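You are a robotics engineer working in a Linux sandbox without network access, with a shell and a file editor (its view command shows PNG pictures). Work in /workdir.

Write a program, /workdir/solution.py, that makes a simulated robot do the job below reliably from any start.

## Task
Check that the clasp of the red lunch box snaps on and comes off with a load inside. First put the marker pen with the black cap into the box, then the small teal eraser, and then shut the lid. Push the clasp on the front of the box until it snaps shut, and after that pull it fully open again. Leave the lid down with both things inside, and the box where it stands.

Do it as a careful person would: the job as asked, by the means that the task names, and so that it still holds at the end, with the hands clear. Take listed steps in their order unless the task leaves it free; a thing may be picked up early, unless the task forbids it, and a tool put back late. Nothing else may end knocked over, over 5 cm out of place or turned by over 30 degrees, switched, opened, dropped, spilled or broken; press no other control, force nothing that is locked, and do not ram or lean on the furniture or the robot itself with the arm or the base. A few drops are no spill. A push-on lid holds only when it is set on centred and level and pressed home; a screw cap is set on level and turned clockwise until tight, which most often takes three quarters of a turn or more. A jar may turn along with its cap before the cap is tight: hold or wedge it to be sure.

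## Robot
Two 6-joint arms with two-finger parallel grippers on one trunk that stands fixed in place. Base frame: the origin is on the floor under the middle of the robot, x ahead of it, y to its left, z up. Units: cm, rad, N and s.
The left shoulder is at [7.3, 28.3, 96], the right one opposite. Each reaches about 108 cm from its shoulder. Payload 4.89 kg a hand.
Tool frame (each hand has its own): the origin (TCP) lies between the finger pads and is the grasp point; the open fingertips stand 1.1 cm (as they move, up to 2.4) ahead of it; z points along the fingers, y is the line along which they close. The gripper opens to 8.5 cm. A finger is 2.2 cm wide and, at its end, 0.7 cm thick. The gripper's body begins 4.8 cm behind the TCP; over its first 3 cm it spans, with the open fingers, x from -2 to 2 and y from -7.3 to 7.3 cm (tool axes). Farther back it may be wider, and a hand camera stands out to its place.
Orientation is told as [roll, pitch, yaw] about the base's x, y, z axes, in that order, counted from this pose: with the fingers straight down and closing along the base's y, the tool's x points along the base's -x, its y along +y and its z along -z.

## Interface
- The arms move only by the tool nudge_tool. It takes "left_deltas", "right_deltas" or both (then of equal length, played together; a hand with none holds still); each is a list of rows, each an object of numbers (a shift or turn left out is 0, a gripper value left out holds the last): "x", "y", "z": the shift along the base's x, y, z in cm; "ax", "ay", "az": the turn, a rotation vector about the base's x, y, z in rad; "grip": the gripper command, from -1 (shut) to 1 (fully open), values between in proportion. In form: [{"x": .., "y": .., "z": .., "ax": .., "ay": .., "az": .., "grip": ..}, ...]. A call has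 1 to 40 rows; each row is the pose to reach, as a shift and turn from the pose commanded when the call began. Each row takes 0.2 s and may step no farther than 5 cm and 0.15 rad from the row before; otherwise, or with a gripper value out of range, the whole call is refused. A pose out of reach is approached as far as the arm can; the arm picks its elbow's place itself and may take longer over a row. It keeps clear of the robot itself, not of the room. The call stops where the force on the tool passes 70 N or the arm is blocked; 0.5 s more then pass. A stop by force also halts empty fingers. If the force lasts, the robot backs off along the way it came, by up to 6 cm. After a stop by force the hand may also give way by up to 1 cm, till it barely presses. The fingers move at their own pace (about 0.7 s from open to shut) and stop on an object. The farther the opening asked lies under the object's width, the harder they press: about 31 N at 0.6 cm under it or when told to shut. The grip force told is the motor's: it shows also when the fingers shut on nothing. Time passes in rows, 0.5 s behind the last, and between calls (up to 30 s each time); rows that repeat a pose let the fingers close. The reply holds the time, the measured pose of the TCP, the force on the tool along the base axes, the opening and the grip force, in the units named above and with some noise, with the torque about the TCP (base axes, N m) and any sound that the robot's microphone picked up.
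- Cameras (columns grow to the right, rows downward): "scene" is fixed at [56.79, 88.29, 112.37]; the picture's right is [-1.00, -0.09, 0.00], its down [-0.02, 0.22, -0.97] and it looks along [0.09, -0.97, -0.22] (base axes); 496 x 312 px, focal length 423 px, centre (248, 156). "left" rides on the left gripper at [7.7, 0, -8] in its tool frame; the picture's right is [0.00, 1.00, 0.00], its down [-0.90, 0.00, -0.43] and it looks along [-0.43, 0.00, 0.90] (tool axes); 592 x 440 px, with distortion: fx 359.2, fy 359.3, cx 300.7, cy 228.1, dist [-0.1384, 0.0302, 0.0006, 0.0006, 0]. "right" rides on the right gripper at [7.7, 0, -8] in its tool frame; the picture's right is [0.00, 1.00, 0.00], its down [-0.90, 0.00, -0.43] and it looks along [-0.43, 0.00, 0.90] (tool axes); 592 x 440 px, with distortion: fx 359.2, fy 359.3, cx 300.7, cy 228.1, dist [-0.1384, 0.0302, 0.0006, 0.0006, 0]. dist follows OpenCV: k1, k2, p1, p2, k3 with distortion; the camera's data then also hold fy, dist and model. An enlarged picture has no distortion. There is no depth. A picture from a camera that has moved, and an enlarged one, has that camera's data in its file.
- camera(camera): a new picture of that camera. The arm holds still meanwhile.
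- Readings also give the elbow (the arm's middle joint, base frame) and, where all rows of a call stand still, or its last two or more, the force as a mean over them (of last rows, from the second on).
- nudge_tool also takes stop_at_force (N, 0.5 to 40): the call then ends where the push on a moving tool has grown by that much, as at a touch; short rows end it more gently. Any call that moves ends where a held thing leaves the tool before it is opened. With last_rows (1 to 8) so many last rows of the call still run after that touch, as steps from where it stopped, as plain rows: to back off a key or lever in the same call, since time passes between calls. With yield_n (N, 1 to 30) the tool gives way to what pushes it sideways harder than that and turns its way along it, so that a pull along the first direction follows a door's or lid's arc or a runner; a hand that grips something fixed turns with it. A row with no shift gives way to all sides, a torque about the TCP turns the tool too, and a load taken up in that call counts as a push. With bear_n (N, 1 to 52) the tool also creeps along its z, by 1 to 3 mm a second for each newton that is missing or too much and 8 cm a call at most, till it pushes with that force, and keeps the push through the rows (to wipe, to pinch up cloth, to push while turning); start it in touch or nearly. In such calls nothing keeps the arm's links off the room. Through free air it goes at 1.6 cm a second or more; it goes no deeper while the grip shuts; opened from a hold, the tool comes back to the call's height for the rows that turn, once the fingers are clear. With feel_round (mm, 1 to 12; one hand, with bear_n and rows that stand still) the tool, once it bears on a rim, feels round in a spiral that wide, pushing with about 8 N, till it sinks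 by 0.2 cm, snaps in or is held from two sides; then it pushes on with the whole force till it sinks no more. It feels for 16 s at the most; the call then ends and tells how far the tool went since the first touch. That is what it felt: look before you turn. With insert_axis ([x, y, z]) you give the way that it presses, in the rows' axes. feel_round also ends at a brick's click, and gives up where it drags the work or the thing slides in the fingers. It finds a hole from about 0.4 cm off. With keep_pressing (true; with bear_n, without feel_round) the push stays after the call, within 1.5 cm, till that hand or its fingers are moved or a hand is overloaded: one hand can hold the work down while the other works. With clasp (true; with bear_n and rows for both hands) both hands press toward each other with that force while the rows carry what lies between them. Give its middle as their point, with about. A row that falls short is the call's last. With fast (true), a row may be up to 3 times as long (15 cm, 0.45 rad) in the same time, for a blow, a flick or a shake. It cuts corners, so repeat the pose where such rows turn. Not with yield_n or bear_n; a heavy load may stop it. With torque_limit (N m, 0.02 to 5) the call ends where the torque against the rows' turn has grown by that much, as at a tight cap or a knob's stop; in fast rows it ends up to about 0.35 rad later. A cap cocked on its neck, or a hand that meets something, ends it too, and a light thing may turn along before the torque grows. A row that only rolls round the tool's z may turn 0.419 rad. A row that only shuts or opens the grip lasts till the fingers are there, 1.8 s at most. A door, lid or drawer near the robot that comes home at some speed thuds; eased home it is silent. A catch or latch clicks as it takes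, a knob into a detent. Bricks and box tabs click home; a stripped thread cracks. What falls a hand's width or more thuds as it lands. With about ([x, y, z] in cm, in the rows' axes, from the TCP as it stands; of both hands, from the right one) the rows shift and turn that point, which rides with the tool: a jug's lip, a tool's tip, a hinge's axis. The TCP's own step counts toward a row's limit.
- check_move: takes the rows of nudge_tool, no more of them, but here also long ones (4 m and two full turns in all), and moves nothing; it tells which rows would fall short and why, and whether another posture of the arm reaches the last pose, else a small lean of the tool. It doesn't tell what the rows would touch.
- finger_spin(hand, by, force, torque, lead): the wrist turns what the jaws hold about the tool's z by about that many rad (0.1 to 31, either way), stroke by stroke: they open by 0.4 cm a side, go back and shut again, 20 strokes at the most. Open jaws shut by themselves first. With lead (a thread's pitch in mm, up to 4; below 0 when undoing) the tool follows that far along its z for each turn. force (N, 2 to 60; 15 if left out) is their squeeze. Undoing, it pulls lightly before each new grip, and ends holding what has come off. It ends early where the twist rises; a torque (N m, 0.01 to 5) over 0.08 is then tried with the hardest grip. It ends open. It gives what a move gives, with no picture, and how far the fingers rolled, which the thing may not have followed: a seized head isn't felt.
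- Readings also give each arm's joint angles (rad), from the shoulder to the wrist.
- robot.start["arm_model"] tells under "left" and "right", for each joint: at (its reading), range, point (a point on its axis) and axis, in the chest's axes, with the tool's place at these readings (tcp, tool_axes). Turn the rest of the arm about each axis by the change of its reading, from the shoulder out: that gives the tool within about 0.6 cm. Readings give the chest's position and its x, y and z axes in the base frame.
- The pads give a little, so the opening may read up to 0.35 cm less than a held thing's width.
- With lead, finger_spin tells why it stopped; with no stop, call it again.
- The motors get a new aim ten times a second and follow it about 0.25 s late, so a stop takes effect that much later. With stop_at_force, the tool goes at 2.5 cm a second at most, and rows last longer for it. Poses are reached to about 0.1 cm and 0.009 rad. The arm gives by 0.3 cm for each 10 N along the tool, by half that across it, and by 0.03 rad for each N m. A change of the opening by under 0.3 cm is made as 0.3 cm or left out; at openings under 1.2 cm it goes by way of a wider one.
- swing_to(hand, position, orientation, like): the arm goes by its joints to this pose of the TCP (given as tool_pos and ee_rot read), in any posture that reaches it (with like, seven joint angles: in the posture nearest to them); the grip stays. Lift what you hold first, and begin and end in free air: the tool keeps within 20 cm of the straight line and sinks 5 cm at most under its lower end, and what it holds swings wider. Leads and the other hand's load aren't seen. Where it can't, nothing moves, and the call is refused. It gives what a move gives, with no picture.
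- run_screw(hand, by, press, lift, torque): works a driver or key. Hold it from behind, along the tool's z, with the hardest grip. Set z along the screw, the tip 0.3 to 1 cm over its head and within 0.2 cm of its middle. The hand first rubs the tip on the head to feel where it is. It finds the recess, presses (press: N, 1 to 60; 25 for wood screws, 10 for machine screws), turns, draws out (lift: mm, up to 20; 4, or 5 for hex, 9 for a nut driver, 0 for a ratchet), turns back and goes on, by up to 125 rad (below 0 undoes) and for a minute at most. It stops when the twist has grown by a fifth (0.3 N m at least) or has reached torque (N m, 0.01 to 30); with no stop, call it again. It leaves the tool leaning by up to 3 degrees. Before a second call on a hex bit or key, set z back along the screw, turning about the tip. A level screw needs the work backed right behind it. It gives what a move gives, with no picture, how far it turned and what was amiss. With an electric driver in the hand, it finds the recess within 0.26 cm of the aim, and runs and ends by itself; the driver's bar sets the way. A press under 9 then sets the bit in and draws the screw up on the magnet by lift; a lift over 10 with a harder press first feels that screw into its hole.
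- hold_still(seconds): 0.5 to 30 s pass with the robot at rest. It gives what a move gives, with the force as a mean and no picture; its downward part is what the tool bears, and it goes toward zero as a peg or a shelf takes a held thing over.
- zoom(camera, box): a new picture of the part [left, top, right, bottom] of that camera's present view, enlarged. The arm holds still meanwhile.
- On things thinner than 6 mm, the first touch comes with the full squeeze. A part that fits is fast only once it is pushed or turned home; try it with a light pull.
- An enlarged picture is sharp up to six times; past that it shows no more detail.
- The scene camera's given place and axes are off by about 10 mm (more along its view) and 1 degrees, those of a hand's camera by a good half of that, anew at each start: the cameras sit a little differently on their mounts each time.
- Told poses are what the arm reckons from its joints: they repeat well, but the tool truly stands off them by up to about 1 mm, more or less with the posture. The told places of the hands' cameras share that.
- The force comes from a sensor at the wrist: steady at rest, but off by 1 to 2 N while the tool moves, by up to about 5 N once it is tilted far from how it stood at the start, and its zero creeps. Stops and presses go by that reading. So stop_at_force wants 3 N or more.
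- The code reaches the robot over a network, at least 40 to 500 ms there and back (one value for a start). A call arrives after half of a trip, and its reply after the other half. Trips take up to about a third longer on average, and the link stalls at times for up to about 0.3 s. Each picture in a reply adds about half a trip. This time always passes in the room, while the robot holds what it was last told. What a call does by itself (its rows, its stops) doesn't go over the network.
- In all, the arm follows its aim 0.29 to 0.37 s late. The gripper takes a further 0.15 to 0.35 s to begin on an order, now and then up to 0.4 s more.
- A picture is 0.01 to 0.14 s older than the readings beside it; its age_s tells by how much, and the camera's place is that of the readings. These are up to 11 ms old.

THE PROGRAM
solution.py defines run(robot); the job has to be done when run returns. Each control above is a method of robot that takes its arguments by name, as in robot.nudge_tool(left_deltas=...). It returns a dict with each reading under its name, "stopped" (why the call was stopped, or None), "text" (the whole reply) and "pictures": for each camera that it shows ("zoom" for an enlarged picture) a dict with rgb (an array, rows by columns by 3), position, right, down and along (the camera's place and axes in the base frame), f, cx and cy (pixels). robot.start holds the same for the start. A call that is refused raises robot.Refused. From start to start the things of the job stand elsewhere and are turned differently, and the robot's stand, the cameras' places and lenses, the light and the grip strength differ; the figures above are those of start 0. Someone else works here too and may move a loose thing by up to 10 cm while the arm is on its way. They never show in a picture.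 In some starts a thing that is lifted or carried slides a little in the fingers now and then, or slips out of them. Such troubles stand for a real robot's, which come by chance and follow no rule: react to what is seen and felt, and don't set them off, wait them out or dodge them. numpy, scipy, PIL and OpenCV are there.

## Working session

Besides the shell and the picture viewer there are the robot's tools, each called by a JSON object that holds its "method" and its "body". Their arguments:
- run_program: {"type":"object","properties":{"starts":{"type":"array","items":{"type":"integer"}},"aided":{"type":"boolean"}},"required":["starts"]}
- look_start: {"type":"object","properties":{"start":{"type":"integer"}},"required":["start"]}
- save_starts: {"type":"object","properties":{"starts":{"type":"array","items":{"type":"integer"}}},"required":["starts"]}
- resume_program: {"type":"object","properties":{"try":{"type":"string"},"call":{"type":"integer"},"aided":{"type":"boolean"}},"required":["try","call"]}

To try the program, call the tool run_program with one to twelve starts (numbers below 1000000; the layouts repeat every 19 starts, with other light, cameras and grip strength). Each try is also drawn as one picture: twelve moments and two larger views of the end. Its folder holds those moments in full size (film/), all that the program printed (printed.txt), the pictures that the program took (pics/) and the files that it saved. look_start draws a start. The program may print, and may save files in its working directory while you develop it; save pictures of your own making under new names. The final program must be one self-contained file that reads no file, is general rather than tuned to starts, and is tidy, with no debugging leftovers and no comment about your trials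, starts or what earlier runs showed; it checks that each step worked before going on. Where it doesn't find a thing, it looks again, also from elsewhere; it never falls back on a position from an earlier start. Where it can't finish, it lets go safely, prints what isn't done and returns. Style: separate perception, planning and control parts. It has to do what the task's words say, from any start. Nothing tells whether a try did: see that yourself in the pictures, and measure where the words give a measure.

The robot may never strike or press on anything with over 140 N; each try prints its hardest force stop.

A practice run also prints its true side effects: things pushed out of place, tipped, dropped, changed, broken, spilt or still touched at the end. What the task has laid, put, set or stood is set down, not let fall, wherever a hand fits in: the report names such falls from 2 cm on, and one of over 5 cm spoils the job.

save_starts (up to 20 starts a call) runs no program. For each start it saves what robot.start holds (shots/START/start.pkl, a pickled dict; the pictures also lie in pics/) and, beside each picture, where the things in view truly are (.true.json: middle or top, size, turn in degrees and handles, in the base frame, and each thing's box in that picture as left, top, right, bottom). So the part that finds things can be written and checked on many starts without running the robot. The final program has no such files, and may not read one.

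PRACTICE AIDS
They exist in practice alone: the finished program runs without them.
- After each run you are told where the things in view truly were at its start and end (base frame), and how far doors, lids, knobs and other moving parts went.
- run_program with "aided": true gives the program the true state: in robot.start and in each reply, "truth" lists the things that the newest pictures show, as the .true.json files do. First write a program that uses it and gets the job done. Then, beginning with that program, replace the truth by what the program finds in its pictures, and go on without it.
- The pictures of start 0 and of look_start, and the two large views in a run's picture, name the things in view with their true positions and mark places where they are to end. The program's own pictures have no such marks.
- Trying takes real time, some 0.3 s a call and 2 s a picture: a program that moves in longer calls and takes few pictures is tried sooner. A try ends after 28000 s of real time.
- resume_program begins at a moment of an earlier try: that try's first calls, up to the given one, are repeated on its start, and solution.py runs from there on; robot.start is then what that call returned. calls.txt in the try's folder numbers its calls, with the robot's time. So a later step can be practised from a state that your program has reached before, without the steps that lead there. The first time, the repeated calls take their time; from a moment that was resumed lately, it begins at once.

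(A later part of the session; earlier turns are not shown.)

```bash
cd /workdir && cat src/5_job.py && cat dev/hooks.py && cat build.sh
```

```text
# ======================================================================================================
# The job
# ======================================================================================================

HOLD_FORCE = 45.0
CLASP_FORCE_LIMIT = 50.0
LIFT = 3.0
OVER_RIM = 6.0


class Job:
    def __init__(self, robot):
        self.link = Link(robot)
        self.hands = {side: Hand(self.link, side) for side in ("left", "right")}
        self.arms = [hand.arm for hand in self.hands.values()]
        self.world = None
        self.last_seen = {}
        self.holder = self.worker = None

    # ---- getting about ---------------------------------------------------------------------------------

    def try_travel(self, hand, goal, opening=None, load=None):
        """Go to the goal by a clear route; the fingers take the opening on the way."""
        span = hand.width if opening is None else max(opening, hand.width)
        route = plan_route(self.world, hand.arm, hand.pose, hand.arm.unwound(goal), span, load)
        if route is None:
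            return False
        if opening is not None:
            hand.opening = opening
        return hand.move(*route, step=3.5 if load is None else 2.0)

    def travel(self, hand, goal, opening=None):
        if not self.try_travel(hand, goal, opening):
            raise Trouble(f"the {hand.side} hand found no way to its next place")

    def rest(self, hand):
        if norm(hand.pose - hand.arm.rest()) > 1:
            self.travel(hand, hand.arm.rest())

    def call_on(self, arm):
        """The hand of that arm, with the other one out of its way."""
        for hand in self.hands.values():
            if hand.arm is not arm:
                self.rest(hand)
        return self.hands[arm.side]

    def nearest_hand(self, point):
        return self.call_on(min(self.arms, key=lambda arm: norm(arm.base[:2] - point[:2])))

    # ---- looking ---------------------------------------------------------------------------------------

    def views_of(self, hand, aim, stances):
        """Pictures of aim, one by one, from those stances (distance, yaw, pitch) that the hand can take."""
        for stance in stances:
            pose = view_pose(hand.arm, aim, *stance)
            if (self.world.clearance(hand.arm, pose, FULL_OPENING) > 2
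                    and self.try_travel(hand, pose, FULL_OPENING)):
                yield hand.look()

    def survey(self):
        """Find the table, calibrate both hand cameras on it, and find the box and the two things."""
        views = {side: [hand.view(self.link.robot.start["pictures"][side])] for side, hand in self.hands.items()}
        table = self.survey_table(views)
        self.world = World(table, spot_box(sum(views.values(), []), table))
        heights = []
        for side in ("right", "left"):
            hand = self.call_on(self.hands[side].arm)
            aim = hand.arm.base * [1, 0.4, 0] + [68, 0, table]
            stances = [(40, 1.2, 0), (40, 0, -0.35), (40, -1.2, 0), (32, 0.6, -0.2), (32, -0.6, -0.2)]
            result = None
            for count, view in enumerate(self.views_of(hand, aim, stances), 1):
                views[side].append(view)
                result = calibrate(views[side], table) if count >= 3 else None
                if result:
                    break
            if result is None:
                raise Trouble(f"the {side} camera could not be calibrated")
            hand.mount = result[0]
            heights.append(result[1])
        table = float(np.mean(heights))
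        views = views["left"] + views["right"]
        rough = self.world.box or spot_box(views, table)
        box = rough and measure_box(views, replace(rough, table=table))
        self.world = World(table, box or rough)
        if box is None:
            self.search_box()
        for kind in (MARKER, ERASER):
            found = [find_item(view, kind, table, view.ground(UP[None], table)[0], 35) for view in views]
            self.note(kind, max(found, key=lambda sighting: sighting[1])[0])

    def survey_table(self, views):
        """The table's rough height, from pictures taken some way apart."""
        for shift in ([6, 7, 3], [6, -7, 0], [0, -8, 0]):
            for side, hand in self.hands.items():
                outward = np.array([1, np.sign(hand.arm.base[1]), 1])
                hand.move(hand.arm.within_reach(shifted(hand.pose, outward * shift)))
                views[side].append(hand.look())
            table = find_table(list(views.values()))
            if table is not None:
                return table
        raise Trouble("the table was not found")

    def sweep(self, first_aim=None):
        """Pictures from ever new places: of first_aim, then of the whole table."""
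        table = self.world.table
        if first_aim is not None:
            yield from self.views_of(self.nearest_hand(first_aim), first_aim, [(30, 0, 0), (36, 1.0, 0), (36, -1.0, 0)])
        for across, ahead in block((-0.3, -0.8, 0.1, 0.7), (64, 80)):
            aim = np.array([self.arms[0].base[0] + ahead, across * abs(self.arms[0].base[1]), table])
            yield from self.views_of(self.nearest_hand(aim), aim, [(40, 0, -0.1)])

    def search_box(self):
        known = self.world.box
        for view in self.sweep(known and known.place([3, 0, 3])):
            rough = spot_box([view], self.world.table)
            if rough and self.see_box(view, rough):
                return
        raise Trouble("the lunch box was not found")

    def see_box(self, view, guess=None):
        box = measure_box([view], guess or self.world.box)
        if box:
            self.world = replace(self.world, box=box)
        return box is not None

    def note(self, kind, item):
        """Keep where a thing lies; None if that is no longer known."""
        self.world = self.world.without(kind)
        if item:
            self.world = replace(self.world, items=self.world.items + (item,))
            self.last_seen[kind] = item.centre

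    def see_item(self, view, kind, middle, radius):
        item, _ = find_item(view, kind, self.world.table, middle, radius)
        if item:
            self.note(kind, item)
        return item

    def locate(self, kind):
        for item in self.world.items:
            if item.kind == kind:
                return item
        for view in self.sweep(self.last_seen.get(kind)):
            item = self.see_item(view, kind, view.ground(UP[None], self.world.table)[0], 35)
            if item:
                return item
        raise Trouble(f"the {kind.name} was not found")

    def inspect_box(self, hand):
        """Measure the box from above; gives the picture."""
        box = self.world.box
        stances = [(distance, box.yaw + yaw, -0.1) for distance, yaw in ((36, 0), (36, 0.7), (40, -0.7))]
        for view in self.views_of(hand, box.place([1 if box.lid > 1 else -3, 0, 2]), stances):
            if self.see_box(view):
                return view
        self.search_box()
        return None

    # ---- putting a thing in ------------------------------------------------------------------------------

    def put_in(self, kind):
        for _ in range(10):
            item = self.locate(kind)
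            if self.world.box.holds(item):
                return
            plan = plan_transfer(self.world, self.arms, item)
            if plan is None:
                raise Trouble(f"no hand can get at the {kind.name}")
            hand = self.call_on(plan.arm)
            if self.pick_up(hand, item, plan.grasp):
                self.lay_down(hand, plan, load_spheres(item, plan.grasp))
        raise Trouble(f"the {kind.name} could not be put in")

    def pick_up(self, hand, item, grasp):
        """Look again from close by, feel down to the table and grip.  False if it has to be tried anew."""
        kind = item.kind
        self.travel(hand, backed(grasp, LOOK_BACK), PICK_OPENING)
        self.note(kind, None)
        seen = self.see_item(hand.look(), kind, item.centre, 14)
        if seen is None:
            return False
        spin = wrap(seen.yaw - item.yaw, np.pi)
        if norm((seen.centre - item.centre)[:2]) > 1.5 or abs(spin) > deg(12):
            return False
        grasp = carried(grasp, item.centre, seen.centre, spin)
        self.note(kind, None)
        hand.move(backed(grasp, LOOK_BACK - 3))
        touched = hand.feel(backed(grasp, -1.1), slow_for=2.0)
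        table = lowest_finger_corner(hand.measured(), hand.width)
        if touched and abs(table - self.world.table) < 0.6:
            self.world = replace(self.world, table=table, box=replace(self.world.box, table=table))
            hand.move(shifted(grasp, (table + TIP_CLEARANCE - lowest_finger_corner(grasp, kind.waist)) * UP), step=0.3)
            hand.set_opening(0)
            if self.grips(hand, kind) and hand.move(shifted(hand.pose, LIFT * UP), step=1.0) and self.grips(hand, kind):
                return True
            hand.set_opening(PICK_OPENING)
        hand.move(backed(hand.pose, 5), step=1.5)
        return False

    @staticmethod
    def grips(hand, kind):
        return hand.opening == 0 and kind.waist - 0.7 < hand.width < kind.width + 0.6

    def lay_down(self, hand, plan, load):
        """Carry the thing low to its place, lower it until it touches, let go and look at it."""
        kind, place, box = plan.target.kind, plan.place, self.world.box
        if self.try_travel(hand, shifted(place, OVER_RIM * UP), load=load) and self.grips(hand, kind):
            if box.holds(plan.target) and self.see_box(hand.look()):
                now = self.world.box
                place = carried(place, box.place([0, 0, 0]), now.place([0, 0, 0]), now.yaw - box.yaw)
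                hand.move(shifted(place, OVER_RIM * UP))
            hand.feel(shifted(place, -0.7 * UP))
        elif self.grips(hand, kind):
            raise Trouble(f"the {kind.name} could not be carried to the box")
        self.let_go(hand, kind)
        self.travel(hand, backed(shifted(hand.pose, -OVER_RIM * UP), LOOK_BACK + 1), PICK_OPENING)
        self.see_item(hand.look(), kind, self.last_seen[kind], 14)

    def let_go(self, hand, kind):
        self.last_seen[kind] = hand.pose[:3]
        hand.set_opening(kind.waist + RELEASE_MARGIN)
        hand.move(shifted(hand.pose, OVER_RIM * UP), step=1.2)

    # ---- the lid -----------------------------------------------------------------------------------------

    def check_load(self):
        """See the box from above with both things in it; whatever is missing is fetched."""
        for _ in range(3):
            view = self.inspect_box(self.nearest_hand(self.world.box.place([0, 0, 0])))
            middle = self.world.box.place([0, 0, 0])
            missing = []
            for kind in (MARKER, ERASER):
                self.note(kind, None)
                if view:
                    self.see_item(view, kind, middle, 14)
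                if not self.world.box.holds(self.locate(kind)):
                    missing.append(kind)
            if not missing:
                return
            for kind in missing:
                self.put_in(kind)
        raise Trouble("the two things do not stay in the box")

    def shut_lid(self):
        self.check_load()
        for _ in range(3):
            box = self.world.box
            plan = plan_lid(self.arms, box)
            if plan is None:
                raise Trouble("no hand can reach the lid")
            arm, before, poses = plan
            hand = self.call_on(arm)
            self.travel(hand, before, LID_OPENING)
            hand.move(poses[0], step=1.5)
            hand.lead(poses[1:], 1.0)
            hand.lead([shifted(hand.pose, box.axes @ [-2, 0, 0.3])], 0.3)
            hand.move(shifted(hand.pose, box.axes @ [-3, 0, 8]))
            self.choose_roles()
            self.inspect_box(self.call_on(self.worker.arm))
            if self.world.box.lid < deg(5):
                return
        raise Trouble("the lid did not shut")

    # ---- the clasp ---------------------------------------------------------------------------------------

    def choose_roles(self):
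        roles = plan_clasp_roles(self.arms, self.world.box)
        if roles is None:
            raise Trouble("the hands cannot both reach the box")
        self.holder, self.worker = (self.hands[arm.side] for arm in roles)

    def stand_off(self):
        """Where the working hand waits before the clasp."""
        box = self.world.box
        return shifted(push_pose(box, deg(70)), box.axes @ [-5, 0, 4])

    def hold_box(self):
        """Bring the working hand before the clasp, and bear down on the lid with the other."""
        hand, pose = self.holder, hold_pose(self.holder.arm, self.world.box)
        self.travel(self.worker, self.stand_off(), 0)
        self.travel(hand, shifted(pose, 3 * UP), 0)
        unloaded = hand.force
        if not (hand.feel(shifted(pose, -1.0 * UP), slow_for=1.8) and hand.press_down(HOLD_FORCE, unloaded)):
            raise Trouble("the box could not be held")

    def release_box(self):
        self.holder.lead([shifted(self.holder.pose, 3 * UP)], 0.3)
        self.holder.move(shifted(self.holder.pose, 4 * UP))

    def snap_clasp(self):
        self.hold_box()
        box, hand = self.world.box, self.worker
        inward = box.axes[:, 0]
        arc = [push_pose(box, angle) for angle in deg([70, 60, 50, 40, 30, 22, 14])]
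        hand.move(shifted(arc[0], -1.5 * inward), step=1.5)
        unloaded, clicks = hand.force, self.link.clicks
        hand.lead(arc, 0.4)
        for _ in range(22):
            if self.link.clicks > clicks or (unloaded - hand.force) @ inward > CLASP_FORCE_LIMIT:
                break
            hand.lead([shifted(hand.pose, 0.2 * inward)], 0.2)
        hand.move(shifted(arc[-1], -1.5 * inward), step=0.4)
        if self.link.clicks == clicks:
            raise Trouble("the clasp did not snap")

    def feel_clasp(self):
        """Touch the shut clasp's face, since the box creeps under the push."""
        box, hand = self.world.box, self.worker
        hand.set_opening(0)
        hand.move(corner_pose(box, [CLASP_FACE - 1.6, 0, 4.3], 0), step=0.8)
        if not hand.feel(corner_pose(box, [CLASP_FACE + 1.8, 0, 4.3], 0), slow_for=3.4):
            raise Trouble("the clasp was not felt")
        creep = (hand.measured() - corner_pose(box, [CLASP_FACE, 0, 4.3], 0))[:3] @ box.axes[:, 0]
        x, y, _ = box.place([creep, 0, 0])
        self.world = replace(self.world, box=replace(box, x=x, y=y, clasp=0.0))
        hand.move(corner_pose(self.world.box, [CLASP_FACE - 1.8, 0, TAB_HEIGHT], 0), step=0.6)

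    def pull_off(self):
        """Pinch the clasp's tab and pull until the catch gives; False if the fingers slid off."""
        self.feel_clasp()
        box, hand = self.world.box, self.worker
        outward = box.axes @ [-0.93, 0, -0.37]
        hand.set_opening(TAB_WIDTH + 1.0)
        hand.move(corner_pose(box, [CLASP_FACE - 0.12, 0, TAB_HEIGHT], TAB_WIDTH), step=0.5)
        unloaded, start, peak = hand.force, hand.pose, 0.0
        hand.set_opening(0)
        for _ in range(20):
            pull, way = (unloaded - hand.force) @ outward, (hand.measured() - start)[:3] @ outward
            peak = max(peak, pull)
            if abs(hand.width - TAB_WIDTH) > 0.6 or pull > CLASP_FORCE_LIMIT:
                break
            if way > 0.9 and pull < max(4.0, 0.5 * peak):
                return True
            hand.lead([shifted(hand.pose, 0.2 * outward)], 0.2)
        hand.set_opening(TAB_WIDTH + 1.0)
        hand.move(shifted(start, box.axes @ [-2, 0, 0]), step=0.6)
        return False

    def swing_open(self, angle):
        """Pinch the sides of the loose clasp at that angle and lead it to its stop."""
        box, hand = self.world.box, self.worker
        hand.set_opening(CLASP_WIDTH + 1.4)
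        hand.move(pinch_pose(box, angle), step=0.6)
        hand.set_opening(0)
        if abs(hand.width - CLASP_WIDTH) < 0.7:
            hand.lead([pinch_pose(box, a) for a in np.linspace(angle, CLASP_OPEN + deg(6), 8)], 0.25)
        hand.set_opening(CLASP_WIDTH + 1.4)
        hand.move(backed(hand.pose, 5), step=1.0)

    def inspect_clasp(self):
        """The clasp's angle, seen from the side by the hand that held the box."""
        box, hand = self.world.box, self.holder
        self.rest(self.worker)
        side = -np.sign(hand.arm.base[1]) * np.pi / 2
        stances = [(24, box.yaw + side, -0.4), (24, box.yaw + 0.7 * side, -0.4), (30, box.yaw + side, -0.2)]
        for view in self.views_of(hand, box.place(CLASP_HINGE), stances):
            angle = self.see_box(view) and measure_clasp(view, self.world.box)
            if angle:
                self.world = replace(self.world, box=replace(self.world.box, clasp=angle))
                return angle
        raise Trouble("the clasp could not be seen")

    def open_clasp(self):
        if not any(self.pull_off() for _ in range(3)):
            raise Trouble("the clasp did not come off")
        box, hand = self.world.box, self.worker
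        shut = corner_pose(box, [CLASP_FACE, 0, TAB_HEIGHT], TAB_WIDTH)
        angle = max(norm((hand.measured() - shut)[:3]) / 3.1, deg(30))
        hand.lead([corner_pose(box, swing(np.array([CLASP_FACE - 0.12, 0, TAB_HEIGHT]), CLASP_HINGE, -angle),
                               TAB_WIDTH)], 0.25)
        for _ in range(3):
            self.swing_open(angle)
            self.release_box()
            angle = self.inspect_clasp()
            if angle > CLASP_OPEN - deg(6):
                break
            self.rest(self.holder)
            self.hold_box()
        else:
            raise Trouble("the clasp is not fully open")
        if self.world.box.lid > deg(5):
            raise Trouble("the lid has not stayed down")

    # ---- the end -----------------------------------------------------------------------------------------

    def clear_hands(self):
        for hand in self.hands.values():
            self.try_travel(hand, hand.arm.rest(), FULL_OPENING)


def run(robot):
    job = Job(robot)
    steps = [("find the box and the things", job.survey),
             ("put the marker pen in", lambda: job.put_in(MARKER)),
             ("put the eraser in", lambda: job.put_in(ERASER)),
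             ("shut the lid", job.shut_lid),
             ("snap the clasp shut", job.snap_clasp),
             ("pull the clasp fully open", job.open_clasp)]
    for index, (_, step) in enumerate(steps):
        try:
            step()
        except Trouble as trouble:
            print(f"Stopped: {trouble}. Not done: {'; '.join(name for name, _ in steps[index:])}.")
            break
    else:
        print("Done: both things are in the box, the lid is down, and the clasp snapped shut and is open again.")
    job.clear_hands()


# ---------------- development hooks ----------------
import pickle as _pk, time as _tm, traceback as _tb, sys as _sys
np.set_printoptions(suppress=True,linewidth=220,precision=2)
_LOG=[None]; _TR={}; _N=[0]
def _log(*a):
    if _LOG[0] is None: _LOG[0]=open('log.txt','w')
    print(*a,file=_LOG[0],flush=True)
def _state(r):
    s=''
    for t in r.get('truth') or []:
        n=t['name']
        if n in('lunch box','marker pen','eraser'): v=(t['centre'],t['yaw'],t.get('tilt'))
        elif n in('lunch box lid','lunch box clasp'): v=t['now']
        else: continue
        if n not in _TR or _TR[n][0]!=v: s+=f' {n[10:] or n[:3]}={v}'
        _TR[n]=(v,t)
    return s
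def _who():
    f=_sys._getframe(); o=[]
    while f:
        if isinstance(f.f_locals.get('self'),(Job,Hand)) and f.f_code.co_name not in('play','w','try_travel'): o.append(f.f_code.co_name)
        f=f.f_back
    return '<'.join(o[:3])
class _Proxy:
    def __init__(s,r): s._r=r; s.start=r.start; s.Refused=r.Refused; _log('start',_state(r.start)); _pk.dump(r.start,open('start.pkl','wb'))
    def nudge_tool(s,**k):
        r=s._r.nudge_tool(**k); _N[0]+=1; h='left' if 'left_deltas' in k else 'right'; o='right' if h=='left' else 'left'
        ex=[l[:200] for l in r['text'].split('\n') if not l.startswith(('left_','right_','time_s','chest','left joints','right joints')) and l.strip()]
        F=r[o+'_wrist_force']
        _log(_N[0],f"t{r['time_s']:.0f}",_who(),h[0],len(k[h+'_deltas']),r[h+'_tool_pos'],'F',r[h+'_wrist_force'],'w',r[h+'_grip_width'],*(['g',r[h+'_grasp_force']] if r[h+'_grasp_force']>1 else []),*(['oF',F] if norm(F)>8 else []),_state(r),*[e for e in ex if e not in('done',)])
        return r
    def camera(s,**k):
        r=s._r.camera(**k); _N[0]+=1; _log(_N[0],'camera',k['camera'],_state(r)); return r
_view=Hand.view
def _v(self,picture):
    v=_view(self,picture); v.tag=f'v{_N[0]:03d}{self.side[0]}'
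    _pk.dump(dict(picture=picture,pose=v.pose,opening=v.opening,mount=self.mount,side=self.side,who=_who(),truth={k:x[1] for k,x in _TR.items()}),open(v.tag+'.pkl','wb'))
    return v
Hand.view=_v
def _berr(b):
    if b is None: return None
    o=np.array([b.x,b.y,np.degrees(b.yaw),np.degrees(b.lid)])
    if 'lunch box lid' not in _TR: return o
    ax=_TR['lunch box lid'][1]['axis']
    return 'err',o-[*_TR['lunch box'][1]['centre'][:2],np.degrees(np.arctan2(-ax[0],ax[1])),_TR['lunch box lid'][0]]
def _ierr(it):
    if it is None: return None
    if it.kind.name not in _TR: return it.centre,round(np.degrees(it.yaw))
    t=_TR[it.kind.name][1]
    return 'err',it.centre-t['centre'],round(float(np.degrees(wrap(it.yaw-deg(t['yaw'])))),1)
def _wrap(name,show):
    f=globals()[name]
    def w(*a,**k):
        t=_tm.time(); r=f(*a,**k); m=show(a,r)
        if m is not None: _log('   *',name,m,f'{_tm.time()-t:.1f}s')
        return r
    globals()[name]=w
_wrap('find_table',lambda a,r:(r,))
_wrap('calibrate',lambda a,r:(r,))
_wrap('spot_box',lambda a,r:(_berr(r),))
_wrap('measure_box',lambda a,r:(a[0][-1].tag,_berr(r)))
_wrap('measure_clasp',lambda a,r:(a[0].tag,r and round(np.degrees(r),1),_TR.get('lunch box clasp',[None])[0]))
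_wrap('find_item',lambda a,r:None if r[0] is None and a[4]>30 else (a[0].tag,a[1].name,_ierr(r[0]),round(r[1],2)))
_wrap('plan_transfer',lambda a,r:(r and (r.arm.side,np.degrees(r.grasp[3:]).round(),np.degrees(r.place[3:]).round(),a[0].box.local(r.target.centre),round(r.cost,1)),))
_wrap('plan_route',lambda a,r:None if r else ('NO ROUTE',a[2],a[3]))
_run=run
def run(robot):
    try: _run(_Proxy(robot))
    except Exception:
        _log(_tb.format_exc()); print(_tb.format_exc()[-600:])
#!/bin/sh
cd /workdir
cat src/[0-9]*.py > solution.py
if [ "$1" != final ]; then cat dev/hooks.py >> solution.py; [ -n "$1" ] && cat "$1" >> solution.py; fi
python -c "import ast;ast.parse(open('solution.py').read())" && wc -l solution.py
```

```bash
cd /workdir && cat src/3_planning.py
```

```text
# ======================================================================================================
# Planning: reach, clearance, routes, and the poses of each step
# ======================================================================================================

PICK_OPENING = 4.4
RELEASE_MARGIN = 1.2
TIP_CLEARANCE = 0.2
LOOK_BACK = 10.0
LID_OPENING = 6.0
CLASP_LEAN = deg(35)


class Arm:
    """The reach of one arm, from the robot's own model of it."""
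    WRIST_LIMIT = deg(168)

    def __init__(self, start, side):
        model, chest = start["arm_model"][side], np.array(start["chest axes"], float)
        points = np.array(model["point"] + [model["tcp"]]) @ chest + start["chest position"]
        axes = np.array(model["axis"]) @ chest
        self.side, self.base = side, points[0]
        self.upper = norm(np.cross(points[3] - points[1], axes[1]))
        self.fore = norm(np.cross(points[4] - points[3], axes[1]))
        self.offset = (points[5] - points[0]) @ axes[1]
        self.neck = abs((points[6] - points[5]) @ axes[5])
        self.hand = abs((points[7] - points[5]) @ axes[6])

    def posture(self, poses):
        """For each pose: the reach to spare, the arm's heading, the wrist's turn and points along the arm."""
        axes = axes_of(poses)
        wrist = poses[:, :3] - self.hand * axes[:, :, 2]
        out = wrist - self.base
        heading = np.arctan2(out[:, 1], out[:, 0]) - np.arcsin(self.offset / np.maximum(norm(out[:, :2], axis=1), 20))
        across = np.c_[-np.sin(heading), np.cos(heading), np.zeros(len(poses))]
        neck = np.cross(axes[:, :, 2], across)
        neck /= norm(neck, axis=1, keepdims=True)
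        twist = np.arctan2(-(axes[:, :, 1] * neck).sum(axis=1),
                           (axes[:, :, 1] * np.cross(neck, axes[:, :, 2])).sum(axis=1))
        joint = wrist - self.neck * neck
        end = joint - self.offset * across
        span = norm(end - self.base, axis=1, keepdims=True)
        line = (end - self.base) / span
        along = (span ** 2 + self.upper ** 2 - self.fore ** 2) / (2 * span)
        elbow = self.base + along * line + np.sqrt(np.maximum(self.upper ** 2 - along ** 2, 0)) * np.cross(line, across)
        links = np.stack([wrist, joint, end, 0.75 * end + 0.25 * elbow, 0.5 * end + 0.5 * elbow], axis=1)
        return self.upper + self.fore - span[:, 0], heading, twist, links

    def slack(self, poses):
        """The least reach to spare over the poses; negative where one cannot be taken."""
        spare, _, twist, _ = self.posture(np.atleast_2d(poses))
        return float(np.where(np.abs(twist) < self.WRIST_LIMIT, spare, -1).min())

    def unwound(self, pose):
        """The same pose with its yaw counted the way the wrist gets there."""
        _, heading, twist, _ = self.posture(pose[None])
        yaw = heading[0] + twist[0]
        return np.r_[pose[:5], yaw + wrap(pose[5] - yaw)]

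    def homeward(self, pose):
        level = (self.base - pose[:3]) * [1, 1, 0]
        return level / norm(level)

    def within_reach(self, pose):
        """The pose, drawn toward the shoulder as far as is needed."""
        for _ in range(40):
            if self.posture(pose[None])[0][0] > 2:
                break
            pose = shifted(pose, self.homeward(pose))
        return self.unwound(pose)

    def rest(self):
        return np.r_[self.base + [38, 0, 18], 0, 0, 0]


def hand_spheres(opening):
    """Spheres (x, y, z, radius) in the tool's frame that fill the fingers, and those that fill the rest."""
    inner, tip = opening / 2, fingertip(opening)
    finger = [(0.7, inner + 0.35, tip - 0.4, 0.4), (0.6, inner + 0.45, tip - 1.4, 0.5),
              (0.6, inner + 0.55, tip - 2.5, 0.6), (0.6, inner + 0.9, tip - 3.8, 0.9)]
    knuckles = [(1.0, inner + 2.6, tip - 5.1, 0.6), (0.8, 6.1, -6.4 - 0.27 * opening, 0.8), (0.5, 2.0, -8.3, 2.6)]
    middle = [(0, 0, -12, 4.0), (0, 0, -17.5, 4.3), (5.5, 0, -11, 1.5), (8.3, 0, -9.3, 2.8)]
    mirrors = block((1, -1), (1, -1), (1,), (1,))
    return (np.vstack([mirrors * sphere for sphere in finger]),
            np.vstack([mirrors * sphere for sphere in knuckles] + [middle]))


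def load_spheres(item, pose):
    """Spheres in the tool's frame that fill a thing which is gripped at that pose."""
    centres = (np.linspace(*item.ends(), 7) - pose[:3]) @ axes_of(pose)
    return np.c_[centres, np.full(len(centres), item.kind.width / 2)]


@dataclass(frozen=True)
class World:
    """What the hands have to keep clear of."""
    table: float
    box: Box = None
    items: tuple = ()

    def without(self, kind):
        return replace(self, items=tuple(item for item in self.items if item.kind != kind))

    def clearance(self, arm, poses, opening, load=None, touching=False):
        """The least gap over the poses.  With touching, the fingers and the load may meet the table."""
        poses = np.atleast_2d(poses)
        low, high = hand_spheres(opening)
        low = low if load is None else np.vstack([low, load])
        spheres = np.vstack([low, high])
        links = arm.posture(poses)[3]
        centres = np.hstack([poses[:, None, :3] + spheres[:, :3] @ axes_of(poses).transpose(0, 2, 1), links])
        gaps = centres[..., 2] - self.table
        if touching:
            gaps[:, :len(low)] = np.inf
        for thing in self.items + ((self.box,) if self.box else ()):
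            gaps = np.minimum(gaps, thing.distance(centres))
        return float((gaps - np.r_[spheres[:, 3], np.full(links.shape[1], 6.0)]).min())


def plan_route(world, arm, start, goal, opening, load=None):
    """The cheapest clear chain of straight moves; a load is kept low.  None if there is none."""
    stops = [start, goal]
    for end in (start, goal):
        for rise, draw in ((3, 0), (6, 0), (13, 0), (22, 0), (5, 10), (13, 6), (13, 16), (22, 10), (26, 20)):
            stops.append(shifted(end, rise * UP + draw * arm.homeward(end)))
        if world.box:
            stops += [np.r_[world.box.place(spot), end[3:]] for spot in block((-3, -18), (-22, 0, 22), (9,))]
    stops = stops[:2] + [stop for stop in stops[2:] if arm.slack(stop) > 0.5]
    gaps = [world.clearance(arm, stop, opening, load) for stop in stops]
    least_slack = min(0.5, arm.slack(start) - 0.1)

    def passable(a, b):
        poses = between(stops[a], stops[b], 1.0, 0.08)
        needed = min([2.0] + [gaps[end] - 0.1 for end in (a, b) if end < 2])
        return arm.slack(poses) > least_slack and world.clearance(arm, poses, opening, load) > needed

    def cost(a, b):
        height = (stops[a][2] + stops[b][2]) / 2 - world.table
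        length = norm(stops[b][:3] - stops[a][:3]) + 8 * norm(stops[b][3:] - stops[a][3:])
        return 3 + length * (1 if load is None else 1 + height / 10)

    queue, reached = [(0.0, [0])], set()
    while queue:
        spent, chain = heapq.heappop(queue)
        if chain[-1] in reached or len(chain) > 1 and not passable(*chain[-2:]):
            continue
        if chain[-1] == 1:
            return [stops[index] for index in chain[1:]]
        reached.add(chain[-1])
        for index in set(range(len(stops))) - reached:
            heapq.heappush(queue, (spent + cost(chain[-1], index), chain + [index]))
    return None


def view_pose(arm, aim, distance, yaw=0.0, pitch=0.0):
    """A pose from which the hand's camera sees aim well clear of the fingers."""
    axes = turn(y=pitch, z=yaw) @ FINGERS_DOWN
    return arm.within_reach(pose_of(aim - axes @ (CAMERA_PLACE + distance * np.array([-0.28, 0, 0.96])), axes))


def grip_pose(arm, centre, yaw, pitch, roll, floor, kind):
    """The pose whose pads meet at centre, with the fingertips just above floor."""
    axes = turn(z=yaw) @ turn(x=roll) @ turn(y=pitch) @ FINGERS_DOWN
    pose = pose_of(centre - (fingertip(kind.waist) - 0.6) * axes[:, 2], axes)
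    return arm.unwound(shifted(pose, (floor + TIP_CLEARANCE - lowest_finger_corner(pose, kind.waist)) * UP))


@dataclass(frozen=True, eq=False)
class Transfer:
    """One hand's way to take a thing and to lay it down as target."""
    arm: Arm
    grasp: np.ndarray
    place: np.ndarray
    target: Item
    pitch: float
    cost: float


def shortfall(value, wanted):
    return max(0.0, wanted - value)


def stretch_cost(slack):
    return shortfall(slack, 3) + 0.08 * shortfall(slack, 12)


def grasp_options(world, arm, item, pitch):
    """(cost, pose) of the ways to grip the thing with the hand pitched along it."""
    for flip, roll in itertools.product((0, np.pi), (0, -0.15, 0.15)):
        pose = grip_pose(arm, item.centre, item.yaw + flip, pitch, roll, world.table, item.kind)
        poses = np.vstack([between(backed(pose, LOOK_BACK), pose, 1.0, 1), backed(pose, LOOK_BACK),
                           shifted(pose, 4 * UP)])
        slack = arm.slack(poses)
        gap = world.clearance(arm, poses, PICK_OPENING, touching=True) if slack > 1 else -1
        if gap > 0.2:
            yield 25 * abs(roll) + stretch_cost(slack) + 4 * shortfall(gap, 1.5), pose


def place_options(world, arm, target, pitch, floor):
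    """(cost, pose) of the ways to lay the thing down as target with the hand pitched along it."""
    for flip, roll in itertools.product((0, np.pi), (0, -0.15, 0.15)):
        pose = grip_pose(arm, target.centre, target.yaw + flip, pitch, roll, floor, target.kind)
        poses = np.vstack([between(shifted(pose, 7 * UP), pose, 1.0, 1), shifted(pose, 7 * UP)])
        slack = arm.slack(poses)
        if slack > 1:
            size = target.kind.waist + RELEASE_MARGIN, load_spheres(target, pose)
            gap = replace(world, items=()).clearance(arm, poses, *size, touching=True)
            room = world.clearance(arm, poses, *size, touching=True)
            if gap > 0.2:
                yield 12 * abs(roll) + stretch_cost(slack) + 6 * shortfall(gap, 0.6) + 8 * shortfall(room, 0.5), pose


def best_transfer(world, arms, item, targets, floor):
    """The cheapest way to move the thing to one of the targets, which are (cost, item); or None."""
    world, best = world.without(item.kind), None
    for arm, pitch in itertools.product(arms, deg([0, 12, -12, 23, -21, 34])):
        base_cost = 5 * abs(pitch)
        if best and base_cost >= best.cost:
            continue
        grasp = min(grasp_options(world, arm, item, pitch), key=lambda option: option[0], default=None)
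        for target_cost, target in targets if grasp else ():
            spent = base_cost + grasp[0] + target_cost
            if best and spent >= best.cost:
                continue
            for cost, place in place_options(world, arm, target, pitch, floor):
                cost += spent + 0.3 * abs(place[5] - grasp[1][5])
                if best is None or cost < best.cost:
                    best = Transfer(arm, grasp[1], place, target, pitch, cost)
    return best


def plan_into_box(world, arms, item):
    """The thing is laid along the box's width, on its own side if there is room."""
    kind, box = item.kind, world.box
    spare = BOX_HALF[1] - 2.6 - kind.length / 2
    targets = [(abs(u - kind.berth) + 0.3 * abs(v),
                Item(kind, box.place([u, v, BOX_FLOOR + kind.height / 2]), box.yaw + np.pi / 2))
               for u in (kind.berth, kind.berth - 0.5, -kind.berth) for v in np.linspace(-spare, spare, 5)]
    return best_transfer(world, arms, item, sorted(targets, key=lambda target: target[0]), box.table + BOX_FLOOR)


def plan_transfer(world, arms, item):
    """Into the box if one hand can do it; else to a spot beside the box from which the other hand can."""
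    direct = plan_into_box(world, arms, item)
    if direct:
        return direct
    box, kind = world.box, item.kind
    side = np.sign(item.centre[1] - box.y)
    spots = [Item(kind, np.array([box.x + ahead, box.y + side * aside, world.table + kind.height / 2]), yaw)
             for ahead, aside, yaw in block((0, 4), (19, 24, 29), deg([0, 45, 90, 135]))]
    onward = [(plan_into_box(world, arms, spot), spot) for spot in spots]
    return best_transfer(world, arms, item, [(plan.cost, spot) for plan, spot in onward if plan], world.table)


def lid_pose(arm, box, angle, least_lean):
    """The open fingers cage the lid's free edge when the lid stands at that angle."""
    lean = np.clip(np.pi / 2 - angle, least_lean, deg(50))
    axes = box.axes @ turn(y=-lean) @ turn(z=-np.sign(arm.base[1]) * np.pi / 2) @ FINGERS_DOWN
    edge = box.place(swing(LID_HINGE - [LID_LENGTH, 0, 0], LID_HINGE, angle))
    overlap = np.interp(angle, deg([10, 50, 90]), [1.2, 2.0, 2.8])
    across = box.axes @ turn(y=-lean)[:, 0]
    return arm.unwound(pose_of(edge + across * LID_OPENING / 2 + axes[:, 2] * (overlap - fingertip(LID_OPENING)), axes))


def plan_lid(arms, box):
    """(arm, pose before the lid, poses that lead the lid almost shut), or None."""
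    angles = np.linspace(max(box.lid - deg(5), deg(9)), deg(9), 12)
    for least_lean, arm in itertools.product(deg([0, 10, 20, 30]), sorted(arms, key=lambda a: abs(a.base[1] - box.y))):
        poses = [lid_pose(arm, box, angle, least_lean) for angle in angles]
        before = backed(poses[0], 5.5)
        if arm.slack(np.array([before] + poses)) > 1.5:
            return arm, before, poses
    return None


def hold_pose(arm, box):
    """The shut fingers stand on the middle of the shut lid, the camera turned outward."""
    axes = box.axes @ turn(z=-np.sign(arm.base[1]) * np.pi / 2) @ FINGERS_DOWN
    return arm.unwound(pose_of(box.place([0, 0, BOX_TOP + fingertip(0)]), axes))


def corner_pose(box, point, opening):
    """The hand leans back before the box, with the fingertips' upper corner at that point of the box."""
    axes = box.axes @ turn(y=-CLASP_LEAN) @ FINGERS_DOWN
    return pose_of(box.place(point) + axes @ [FINGER_HALF_WIDTH, 0, -fingertip(opening)], axes)


def push_pose(box, angle):
    """The back of the shut fingers lies against the clasp's tab when the clasp is open by that angle."""
    contact = swing(np.array([-8.05, 0, TAB_HEIGHT]), CLASP_HINGE, -angle)
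    return backed(corner_pose(box, contact, 0), -0.7)


def pinch_pose(box, angle):
    """The fingertips' ends lie at both sides of the clasp's free end when the clasp is open by that angle."""
    end = swing(np.array([-7.55, 0, 5.6]), CLASP_HINGE, -angle)
    axes = axes_of(corner_pose(box, end, CLASP_WIDTH))
    return shifted(corner_pose(box, end, CLASP_WIDTH), axes @ [-0.6, 0, 0.6])


def plan_clasp_roles(arms, box):
    """(arm that holds the box, arm that works the clasp), or None."""
    for holder, worker in itertools.permutations(sorted(arms, key=lambda arm: -arm.base[1])):
        hold = hold_pose(holder, box)
        if (holder.slack(np.array([hold, shifted(hold, 4 * UP)])) > 1
                and worker.slack(np.array([push_pose(box, angle) for angle in (-0.4, 0, CLASP_OPEN)])) > 1):
            return holder, worker
    return None
```

```bash
cd /workdir && cat src/2_perception.py
```

```text
# ======================================================================================================
# Perception: the hand cameras' mounts, the table, the box and the two things
# ======================================================================================================

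class View:
    """A picture from a hand camera.  The mount is the camera's shift and turn off its told place."""

    def __init__(self, picture, pose, opening):
        self.rgb = np.asarray(picture["rgb"])
        self.colour = cv2.GaussianBlur(self.rgb.astype(np.float32), (0, 0), 0.8)
        self.matrix = np.array([[picture["f"], 0, picture["cx"] - 0.5],
                                [0, picture.get("fy", picture["f"]), picture["cy"] - 0.5], [0, 0, 1]])
        self.distortion = np.array(picture.get("dist", np.zeros(5)), float)
        self.told_origin = np.array(picture["position"], float)
        self.told_axes = np.column_stack([picture["right"], picture["down"], picture["along"]])
        self.pose, self.opening = pose, opening
        self.set_mount(np.zeros(6))

    def set_mount(self, mount):
        self.origin = self.told_origin + self.told_axes @ mount[:3]
        self.axes = self.told_axes @ turn(*mount[3:])

    def slopes(self, points):
        """Where points lie in the ideal picture of focal length 1."""
        seen = (points - self.origin) @ self.axes
        return np.clip(seen[..., :2] / np.maximum(seen[..., 2:], 0.1), -1.3, 1.3)

    def pixels(self, slopes):
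        k1, k2, p1, p2, k3 = self.distortion
        x, y = slopes[..., 0], slopes[..., 1]
        r2 = x * x + y * y
        radial = 1 + r2 * (k1 + r2 * (k2 + r2 * k3))
        bent = np.stack([x * radial + 2 * p1 * x * y + p2 * (r2 + 2 * x * x),
                         y * radial + p1 * (r2 + 2 * y * y) + 2 * p2 * x * y], axis=-1)
        return bent * np.diag(self.matrix)[:2] + self.matrix[:2, 2]

    def rays(self, pixels):
        """The rays through pixels, in the camera's axes."""
        slopes = cv2.undistortPoints(np.array(pixels, float).reshape(-1, 1, 2), self.matrix, self.distortion)
        return np.c_[slopes[:, 0], np.ones(len(slopes))]

    def ground(self, rays, height):
        """Where rays meet the level plane at that height."""
        directions = rays @ self.axes.T
        return self.origin + directions * (height - self.origin[2]) / np.minimum(directions[:, 2:], -0.05)

    def free(self):
        """Mask of the pixels that the hand's own fingers do not cover."""
        mask = np.ones(self.rgb.shape[:2], np.uint8)
        tip, inner = fingertip(self.opening), self.opening / 2
        for side in (-1, 1):
            finger = np.vstack([block((-1.4, 1.4), (inner - 0.3, inner + 1.2), (tip + 0.3,)),
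                                block((-2, 2), (inner - 0.3, inner + 3), (tip - 4.5,)),
                                block((-2, 2), (inner - 1, 7.3), (-5,))]) * [1, side, 1]
            corners = self.pixels(self.slopes(self.pose[:3] + finger @ axes_of(self.pose).T))
            cv2.fillConvexPoly(mask, cv2.convexHull(corners.astype(np.int32)), 0)
        return cv2.erode(mask, np.ones((7, 7), np.uint8), borderValue=0)


def match_views(views):
    """Features that two views share: (first view, its rays, second view, its rays) for each pair."""
    features = []
    for view in views:
        grey = cv2.createCLAHE(3.0, (6, 6)).apply(cv2.cvtColor(view.rgb, cv2.COLOR_RGB2GRAY))
        points, descriptors = cv2.SIFT_create(3000, contrastThreshold=0.02).detectAndCompute(grey, view.free())
        if len(points) > 10:
            features.append((view, view.rays([np.subtract(point.pt, 0.25) for point in points]), descriptors))
    pairs = []
    for (first, rays1, marks1), (second, rays2, marks2) in itertools.combinations(features, 2):
        good = [best for best, next_best in cv2.BFMatcher().knnMatch(marks1, marks2, k=2)
                if best.distance < 0.8 * next_best.distance]
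        pairs.append((first, rays1[[m.queryIdx for m in good]], second, rays2[[m.trainIdx for m in good]]))
    return pairs


def mismatch(pairs, height):
    """How far the two sightings of each feature lie apart if it is taken to be at that height."""
    return np.vstack([np.zeros((0, 2))] + [(first.ground(rays1, height) - second.ground(rays2, height))[:, :2]
                                          for first, rays1, second, rays2 in pairs])


def find_table(views_by_camera):
    """The rough height of the level surface close below the cameras on which most features lie, or None."""
    pairs = [pair for views in views_by_camera for pair in match_views(views)
             if norm(pair[0].origin[:2] - pair[2].origin[:2]) > 4]
    top = min(view.origin[2] for views in views_by_camera for view in views)
    heights = np.arange(top - 70, top - 15, 0.25)
    votes = [np.exp(-(mismatch(pairs, height) ** 2).sum(axis=1) / 0.3).sum() for height in heights]
    return float(heights[np.argmax(votes)]) if max(votes) > 15 else None


def calibrate(views, table):
    """The mount and the table height at which one camera's views of the table agree best, or None."""
    pairs = []
    for pair in match_views(views):
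        near = norm(mismatch([pair], table), axis=1) < 3.5
        pairs.append((pair[0], pair[1][near], pair[2], pair[3][near]))

    def residuals(unknown):
        for view in views:
            view.set_mount(unknown[:6])
        return np.r_[mismatch(pairs, unknown[6]).ravel(), 0.02 * unknown[:3], unknown[3:6]]

    unknown = np.r_[np.zeros(6), table]
    for scale in (1.0, 0.3, 0.08):
        unknown = least_squares(residuals, unknown, loss="cauchy", f_scale=scale, x_scale="jac").x
    errors = norm(residuals(unknown)[:-6].reshape(-1, 2), axis=1)
    return (unknown[:6], float(unknown[6])) if (errors < 0.2).sum() >= 80 else None


def red_mask(view):
    red, green, blue = np.moveaxis(view.colour, -1, 0)
    excess = red - green
    mask = (excess > 0.42 * red) & (excess > 14) & (blue - green < 0.2 * excess) & (green - blue < 0.3 * excess)
    mask = cv2.morphologyEx(mask.astype(np.uint8), cv2.MORPH_CLOSE, np.ones((3, 3), np.uint8))
    return cv2.morphologyEx(mask, cv2.MORPH_OPEN, np.ones((3, 3), np.uint8))


class Silhouette:
    """The red of one view, to be compared with the box's model."""
    SHRINK = 4

    def __init__(self, view):
        self.view, self.free = view, view.free()
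        red = red_mask(view)
        inside, outside = (cv2.distanceTransform(mask, cv2.DIST_L2, 5) for mask in (red, 1 - red))
        self.edge_distance = cv2.GaussianBlur(np.where(red > 0, 0.5 - inside, outside - 0.5), (0, 0), 0.8)
        self.small_free = self.free[::self.SHRINK, ::self.SHRINK]
        self.small_red = red[::self.SHRINK, ::self.SHRINK] & self.small_free

    def red_points(self, height):
        """The largest red patch, as points on the level plane at that height."""
        count, labels, stats, _ = cv2.connectedComponentsWithStats(self.small_red)
        if count < 2:
            return np.zeros((0, 3))
        rows, columns = np.nonzero(labels == 1 + np.argmax(stats[1:, cv2.CC_STAT_AREA]))
        return self.view.ground(self.view.rays(np.c_[columns, rows] * self.SHRINK), height)

    def overlap(self, bodies):
        """The area that the model and the red share, and the area that either covers."""
        drawn = np.zeros_like(self.small_red)
        for body in bodies:
            corners = self.view.pixels(self.view.slopes(body)) * 16 / self.SHRINK
            cv2.fillConvexPoly(drawn, cv2.convexHull(corners.astype(np.int32)), 1, shift=4)
        return np.count_nonzero(drawn & self.small_red), np.count_nonzero(drawn & self.small_free | self.small_red)

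    def contour(self, bodies):
        """Points on the model's outline in this view, as weights of the bodies' corner points."""
        slopes = self.view.slopes(np.vstack(bodies))
        firsts = np.cumsum([0] + [len(body) for body in bodies])
        hulls = [first + cv2.convexHull(slopes[first:last].astype(np.float32), returnPoints=False).ravel()
                 for first, last in zip(firsts, firsts[1:])]
        polygons = [slopes[hull].astype(np.float32) for hull in hulls]
        unit, focal = np.eye(len(slopes)), self.view.matrix[0, 0]
        height, width = self.free.shape
        weights = []
        for hull, own in zip(hulls, polygons):
            for a, b in zip(hull, np.roll(hull, -1)):
                count = max(1, int(norm(slopes[a] - slopes[b]) * focal / 4))
                for share in (np.arange(count) + 0.5) / count:
                    weight = (1 - share) * unit[a] + share * unit[b]
                    point = weight @ slopes
                    x, y = self.view.pixels(point)
                    if 0 <= x < width and 0 <= y < height and self.free[int(y), int(x)] and all(
                            cv2.pointPolygonTest(other, tuple(point), True) < -5 / focal
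                            for other in polygons if other is not own):
                        weights.append(weight)
        return np.reshape(weights, (-1, len(slopes)))

    def errors(self, bodies, contour):
        """Distances in pixels of the model's outline from the edge of the red."""
        pixels = self.view.pixels(contour @ self.view.slopes(np.vstack(bodies)))
        return map_coordinates(self.edge_distance, pixels.T[::-1], order=1, mode="nearest")


def with_values(box, names, values):
    return replace(box, **{name: float(value) for name, value in zip(names, values)})


def overlap_share(silhouettes, box):
    bodies = box.bodies()
    shared, covered = np.sum([silhouette.overlap(bodies) for silhouette in silhouettes], axis=0)
    return shared / max(covered, 1)


def fit_area(silhouettes, box):
    """Shift and turn the model until it covers the red."""
    names = ("x", "y", "yaw")
    start = np.array([box.x, box.y, box.yaw])
    result = minimize(lambda values: -overlap_share(silhouettes, with_values(box, names, values)), start,
                      method="Nelder-Mead", options=dict(initial_simplex=start + np.diag([3, 3, 0.2, 0])[:, :3],
                                                         xatol=0.1, fatol=0.002, maxfev=150))
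    return with_values(box, names, result.x)


def fit_outline(silhouettes, box, names):
    """Refine the named values on the edges; also gives the share of the outline that lies on an edge."""
    errors = np.zeros(0)
    for scale in (4.0, 1.5, 1.0):
        contours = [silhouette.contour(box.bodies()) for silhouette in silhouettes]
        if sum(map(len, contours)) < 50:
            return box, 0.0
        start = np.array([getattr(box, name) for name in names])

        def residuals(values):
            bodies = with_values(box, names, values).bodies()
            return np.concatenate([silhouette.errors(bodies, contour)
                                   for silhouette, contour in zip(silhouettes, contours)] + [values - start])

        result = least_squares(residuals, start, loss="cauchy", f_scale=scale, x_scale="jac", max_nfev=15)
        box, errors = with_values(box, names, result.x), result.fun
    return box, float(np.mean(np.abs(errors) < 2.5))


def spot_box(views, table):
    """A rough place for the box from its red alone, or None."""
    silhouettes = [Silhouette(view) for view in views]
    points = max((silhouette.red_points(table + BOX_RIM) for silhouette in silhouettes), key=len)
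    if len(points) < 100:
        return None
    x, y, _ = np.median(points, axis=0)
    guesses = [Box(x - back * np.cos(yaw), y - back * np.sin(yaw), table, yaw, lid, CLASP_OPEN)
               for yaw in deg(np.arange(-90, 91, 30)) for lid, back in ((LID_OPEN, 3), (LID_OPEN, 9), (0.0, 0))]
    guesses.sort(key=lambda guess: -overlap_share(silhouettes, guess))
    box = max((fit_area(silhouettes, guess) for guess in guesses[:4]),
              key=lambda fitted: overlap_share(silhouettes, fitted))
    return box if overlap_share(silhouettes, box) > 0.55 else None


def measure_box(views, guess):
    """The box's place, lid and clasp from calibrated views, starting at a guess; None if it does not fit."""
    silhouettes = [Silhouette(view) for view in views]
    guesses = [replace(guess, lid=lid) for lid in (LID_OPEN, 0.0)]
    if max(overlap_share(silhouettes, box) for box in guesses) < 0.85:
        guesses = [fit_area(silhouettes, box) for box in guesses]
    box = max(guesses, key=lambda box: overlap_share(silhouettes, box))
    box, share = fit_outline(silhouettes, box, ("x", "y", "yaw", "lid"))
    return replace(box, lid=float(np.clip(box.lid, 0, LID_OPEN))) if share > 0.6 else None


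def measure_clasp(view, box):
    """The clasp's angle from a view of its side: the one at which its outline lies best on the red's edge."""
    silhouette = Silhouette(view)
    first = sum(map(len, [BASE_SHAPE] + LID_SHAPES))
    angles = deg(np.arange(0, 91))
    misses = []
    for angle in angles:
        bodies = replace(box, clasp=angle).bodies()
        contour = silhouette.contour(bodies)
        errors = np.minimum(np.abs(silhouette.errors(bodies, contour)), 6)
        own = contour[:, first:].sum(axis=1) > 0.5
        misses.append(errors[own].mean() if own.sum() >= 8 else np.inf)
    return float(angles[np.argmin(misses)]) if min(misses) < 3 else None


class Chart:
    """A view laid flat on a level plane.  Its layers are tint (red over green), blue cast and brightness."""
    CELL = 0.2

    def __init__(self, view, middle, radius, height):
        self.corner = np.asarray(middle[:2]) - radius
        steps = np.arange(0, 2 * radius, self.CELL)
        x, y = np.meshgrid(self.corner[0] + steps, self.corner[1] + steps, indexing="ij")
        points = np.dstack([x, y, np.full_like(x, height)])
        pixels = view.pixels(view.slopes(points)).astype(np.float32)
        red, green, blue = np.moveaxis(cv2.remap(view.colour, pixels, None, cv2.INTER_LINEAR), -1, 0) + 8
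        self.layers = (red - green) / (red + green), (blue - green) / (blue + green), np.log(red + green)
        self.seen = cv2.remap(view.free(), pixels, None, cv2.INTER_NEAREST) > 0
        self.seen &= norm(points - view.origin, axis=-1) < 1.9 * (view.origin[2] - height)

    def read(self, layer, places, along, across, order=0):
        """A layer's values on a grid that is laid at each place (x, y, yaw): places by along by across."""
        a, b = np.meshgrid(along, across, indexing="ij")
        x, y, yaw = (column[:, None, None] for column in places.T)
        cells = [(x + a * np.cos(yaw) - b * np.sin(yaw) - self.corner[0]) / self.CELL,
                 (y + a * np.sin(yaw) + b * np.cos(yaw) - self.corner[1]) / self.CELL]
        return map_coordinates(layer, cells, order=order, mode="nearest")


def ramp(value, zero, one):
    return np.clip((value - zero) / (one - zero), 0, 1)


class MarkerLooks:
    """A white barrel that stands out from both sides, with a black cap at one end."""
    SEED_AT = -2.1
    BARREL, CAP, CORE = [-5.3, -4.2, -3.1, -0.5, 0.9], [3.1, 4.3, 5.5], [-0.3, 0.3]

    def __init__(self, chart):
        self.read = chart.read
        self.tint, self.cast, self.light = chart.layers
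        self.white = self.light - 4 * np.abs(self.tint)
        self.seeds = (np.abs(self.tint) < 0.12) & (self.white > cv2.blur(self.white, (21, 21)) + 0.25)

    def evidence(self, places):
        """Tests for each place; each passes at 1."""
        tint, cast, light, white = (self.read(layer, places, self.BARREL, self.CORE)
                                    for layer in (self.tint, self.cast, self.light, self.white))
        beside = self.read(self.white, places, self.BARREL, [-1.9, 1.9])
        cap_light = self.read(self.light, places, self.CAP, [-0.4, 0, 0.4]).min(axis=2)
        cap_tint = self.read(self.tint, places, self.CAP, [0]).mean(axis=(1, 2))
        return [2 - np.abs(tint).min(axis=2).max(axis=1) / 0.12,
                2 - np.abs(cast.mean(axis=(1, 2))) / 0.16,
                2 - np.abs(cap_tint) / 0.22,
                (light.max(axis=2).min(axis=1) - cap_light.max(axis=1)) / 0.85,
                np.sort(white.max(axis=2)[..., None] - beside, axis=1)[:, 1].min(axis=1) / 0.45]

    def parts(self, place):
        """(layer, from, to, half width) for each part: the layer is 1 on that part and 0 beside it."""
        tint, light = (np.median(self.read(layer, place[None], self.BARREL, self.CORE))
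                       for layer in (self.tint, self.light))
        off = np.abs(self.tint - tint)
        return [(ramp(off, 0.16, 0.08) * ramp(self.light - light, -1.0, -0.5), -6.1, 1.9, 0.85),
                (ramp(off, 0.16, 0.08) * ramp(self.light - light, -0.5, -0.9), 2.1, 6.8, 0.85)]


class EraserLooks:
    """A teal sleeve with a white end."""
    SEED_AT = -1.0
    SLEEVE, END, CORE = [-2.0, -1.0, 0.1], [1.6, 2.3], [-0.6, 0, 0.6]

    def __init__(self, chart):
        self.read = chart.read
        self.tint, self.cast, self.light = chart.layers
        self.seeds = (self.tint < -0.15) & (self.cast > -0.15)

    def evidence(self, places):
        tint = self.read(self.tint, places, self.SLEEVE, self.CORE).min(axis=2)
        beside = self.read(self.tint, places, self.SLEEVE, [-2.1, 2.1]).mean(axis=1).min(axis=1)
        cast, light = (self.read(layer, places, self.SLEEVE, self.CORE).mean(axis=(1, 2))
                       for layer in (self.cast, self.light))
        end_tint, end_light = (self.read(layer, places, self.END, self.CORE).mean(axis=(1, 2))
                               for layer in (self.tint, self.light))
        return [-tint.max(axis=1) / 0.15, 2 - np.abs(cast) / 0.16, 2 - np.abs(end_tint) / 0.12,
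                (end_light - light) / 0.25, (beside - tint.mean(axis=1)) / 0.15]

    def parts(self, place):
        light = np.median(self.read(self.light, place[None], self.END, self.CORE))
        return [(ramp(self.tint, 0.05, -0.15), -2.9, 0.8, 1.15),
                (ramp(np.abs(self.tint), 0.2, 0.1) * ramp(self.light - light, -0.8, -0.4), 1.0, 3.2, 1.15)]


LOOKS = {MARKER: MarkerLooks, ERASER: EraserLooks}


def find_item(view, kind, table, middle, radius):
    """The thing of that kind within about radius of middle and how sure that is (1 and more), or (None, 0)."""
    height = table + kind.height / 2
    chart = Chart(view, middle, radius + kind.length / 2, height)
    looks = LOOKS[kind](chart)
    seeds = np.argwhere((looks.seeds & chart.seen)[::2, ::2]) * 2 * chart.CELL + chart.corner
    if not len(seeds):
        return None, 0.0
    seeds = seeds[::len(seeds) // 2500 + 1]
    places = np.vstack([np.c_[seeds - looks.SEED_AT * turn(z=yaw)[:2, 0], np.full(len(seeds), yaw)]
                        for yaw in deg(np.arange(0, 360, 5))])

    def in_view(candidates, share):
        along = np.linspace(-share, share, 4) * kind.length / 2
        return chart.read(chart.seen, candidates, along, [0]).all(axis=(1, 2))

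    sureness = np.min(looks.evidence(places), axis=0) * in_view(places, 0.8)
    if sureness.max() < 1:
        return None, 0.0
    parts = [(cv2.GaussianBlur(layer, (0, 0), 1.0), np.arange(low, high + 0.01, 0.25), np.linspace(-half, half, 7))
             for layer, low, high, half in looks.parts(places[np.argmax(sureness)])]

    def best_of(candidates):
        cover = sum(chart.read(layer, candidates, along, across, order=1).sum(axis=(1, 2))
                    for layer, along, across in parts)
        return candidates[np.argmax(cover)]

    place = best_of(places[sureness >= max(1, 0.7 * sureness.max())])
    for scale in (0.3, 0.15, 0.06):
        place = best_of(place + scale * block(*[range(-2, 3)] * 3) * [1, 1, 2 / kind.length])
    if not in_view(place[None], 1.0)[0]:
        return None, 0.0
    return Item(kind, np.r_[place[:2], height], float(place[2])), float(sureness.max())
```

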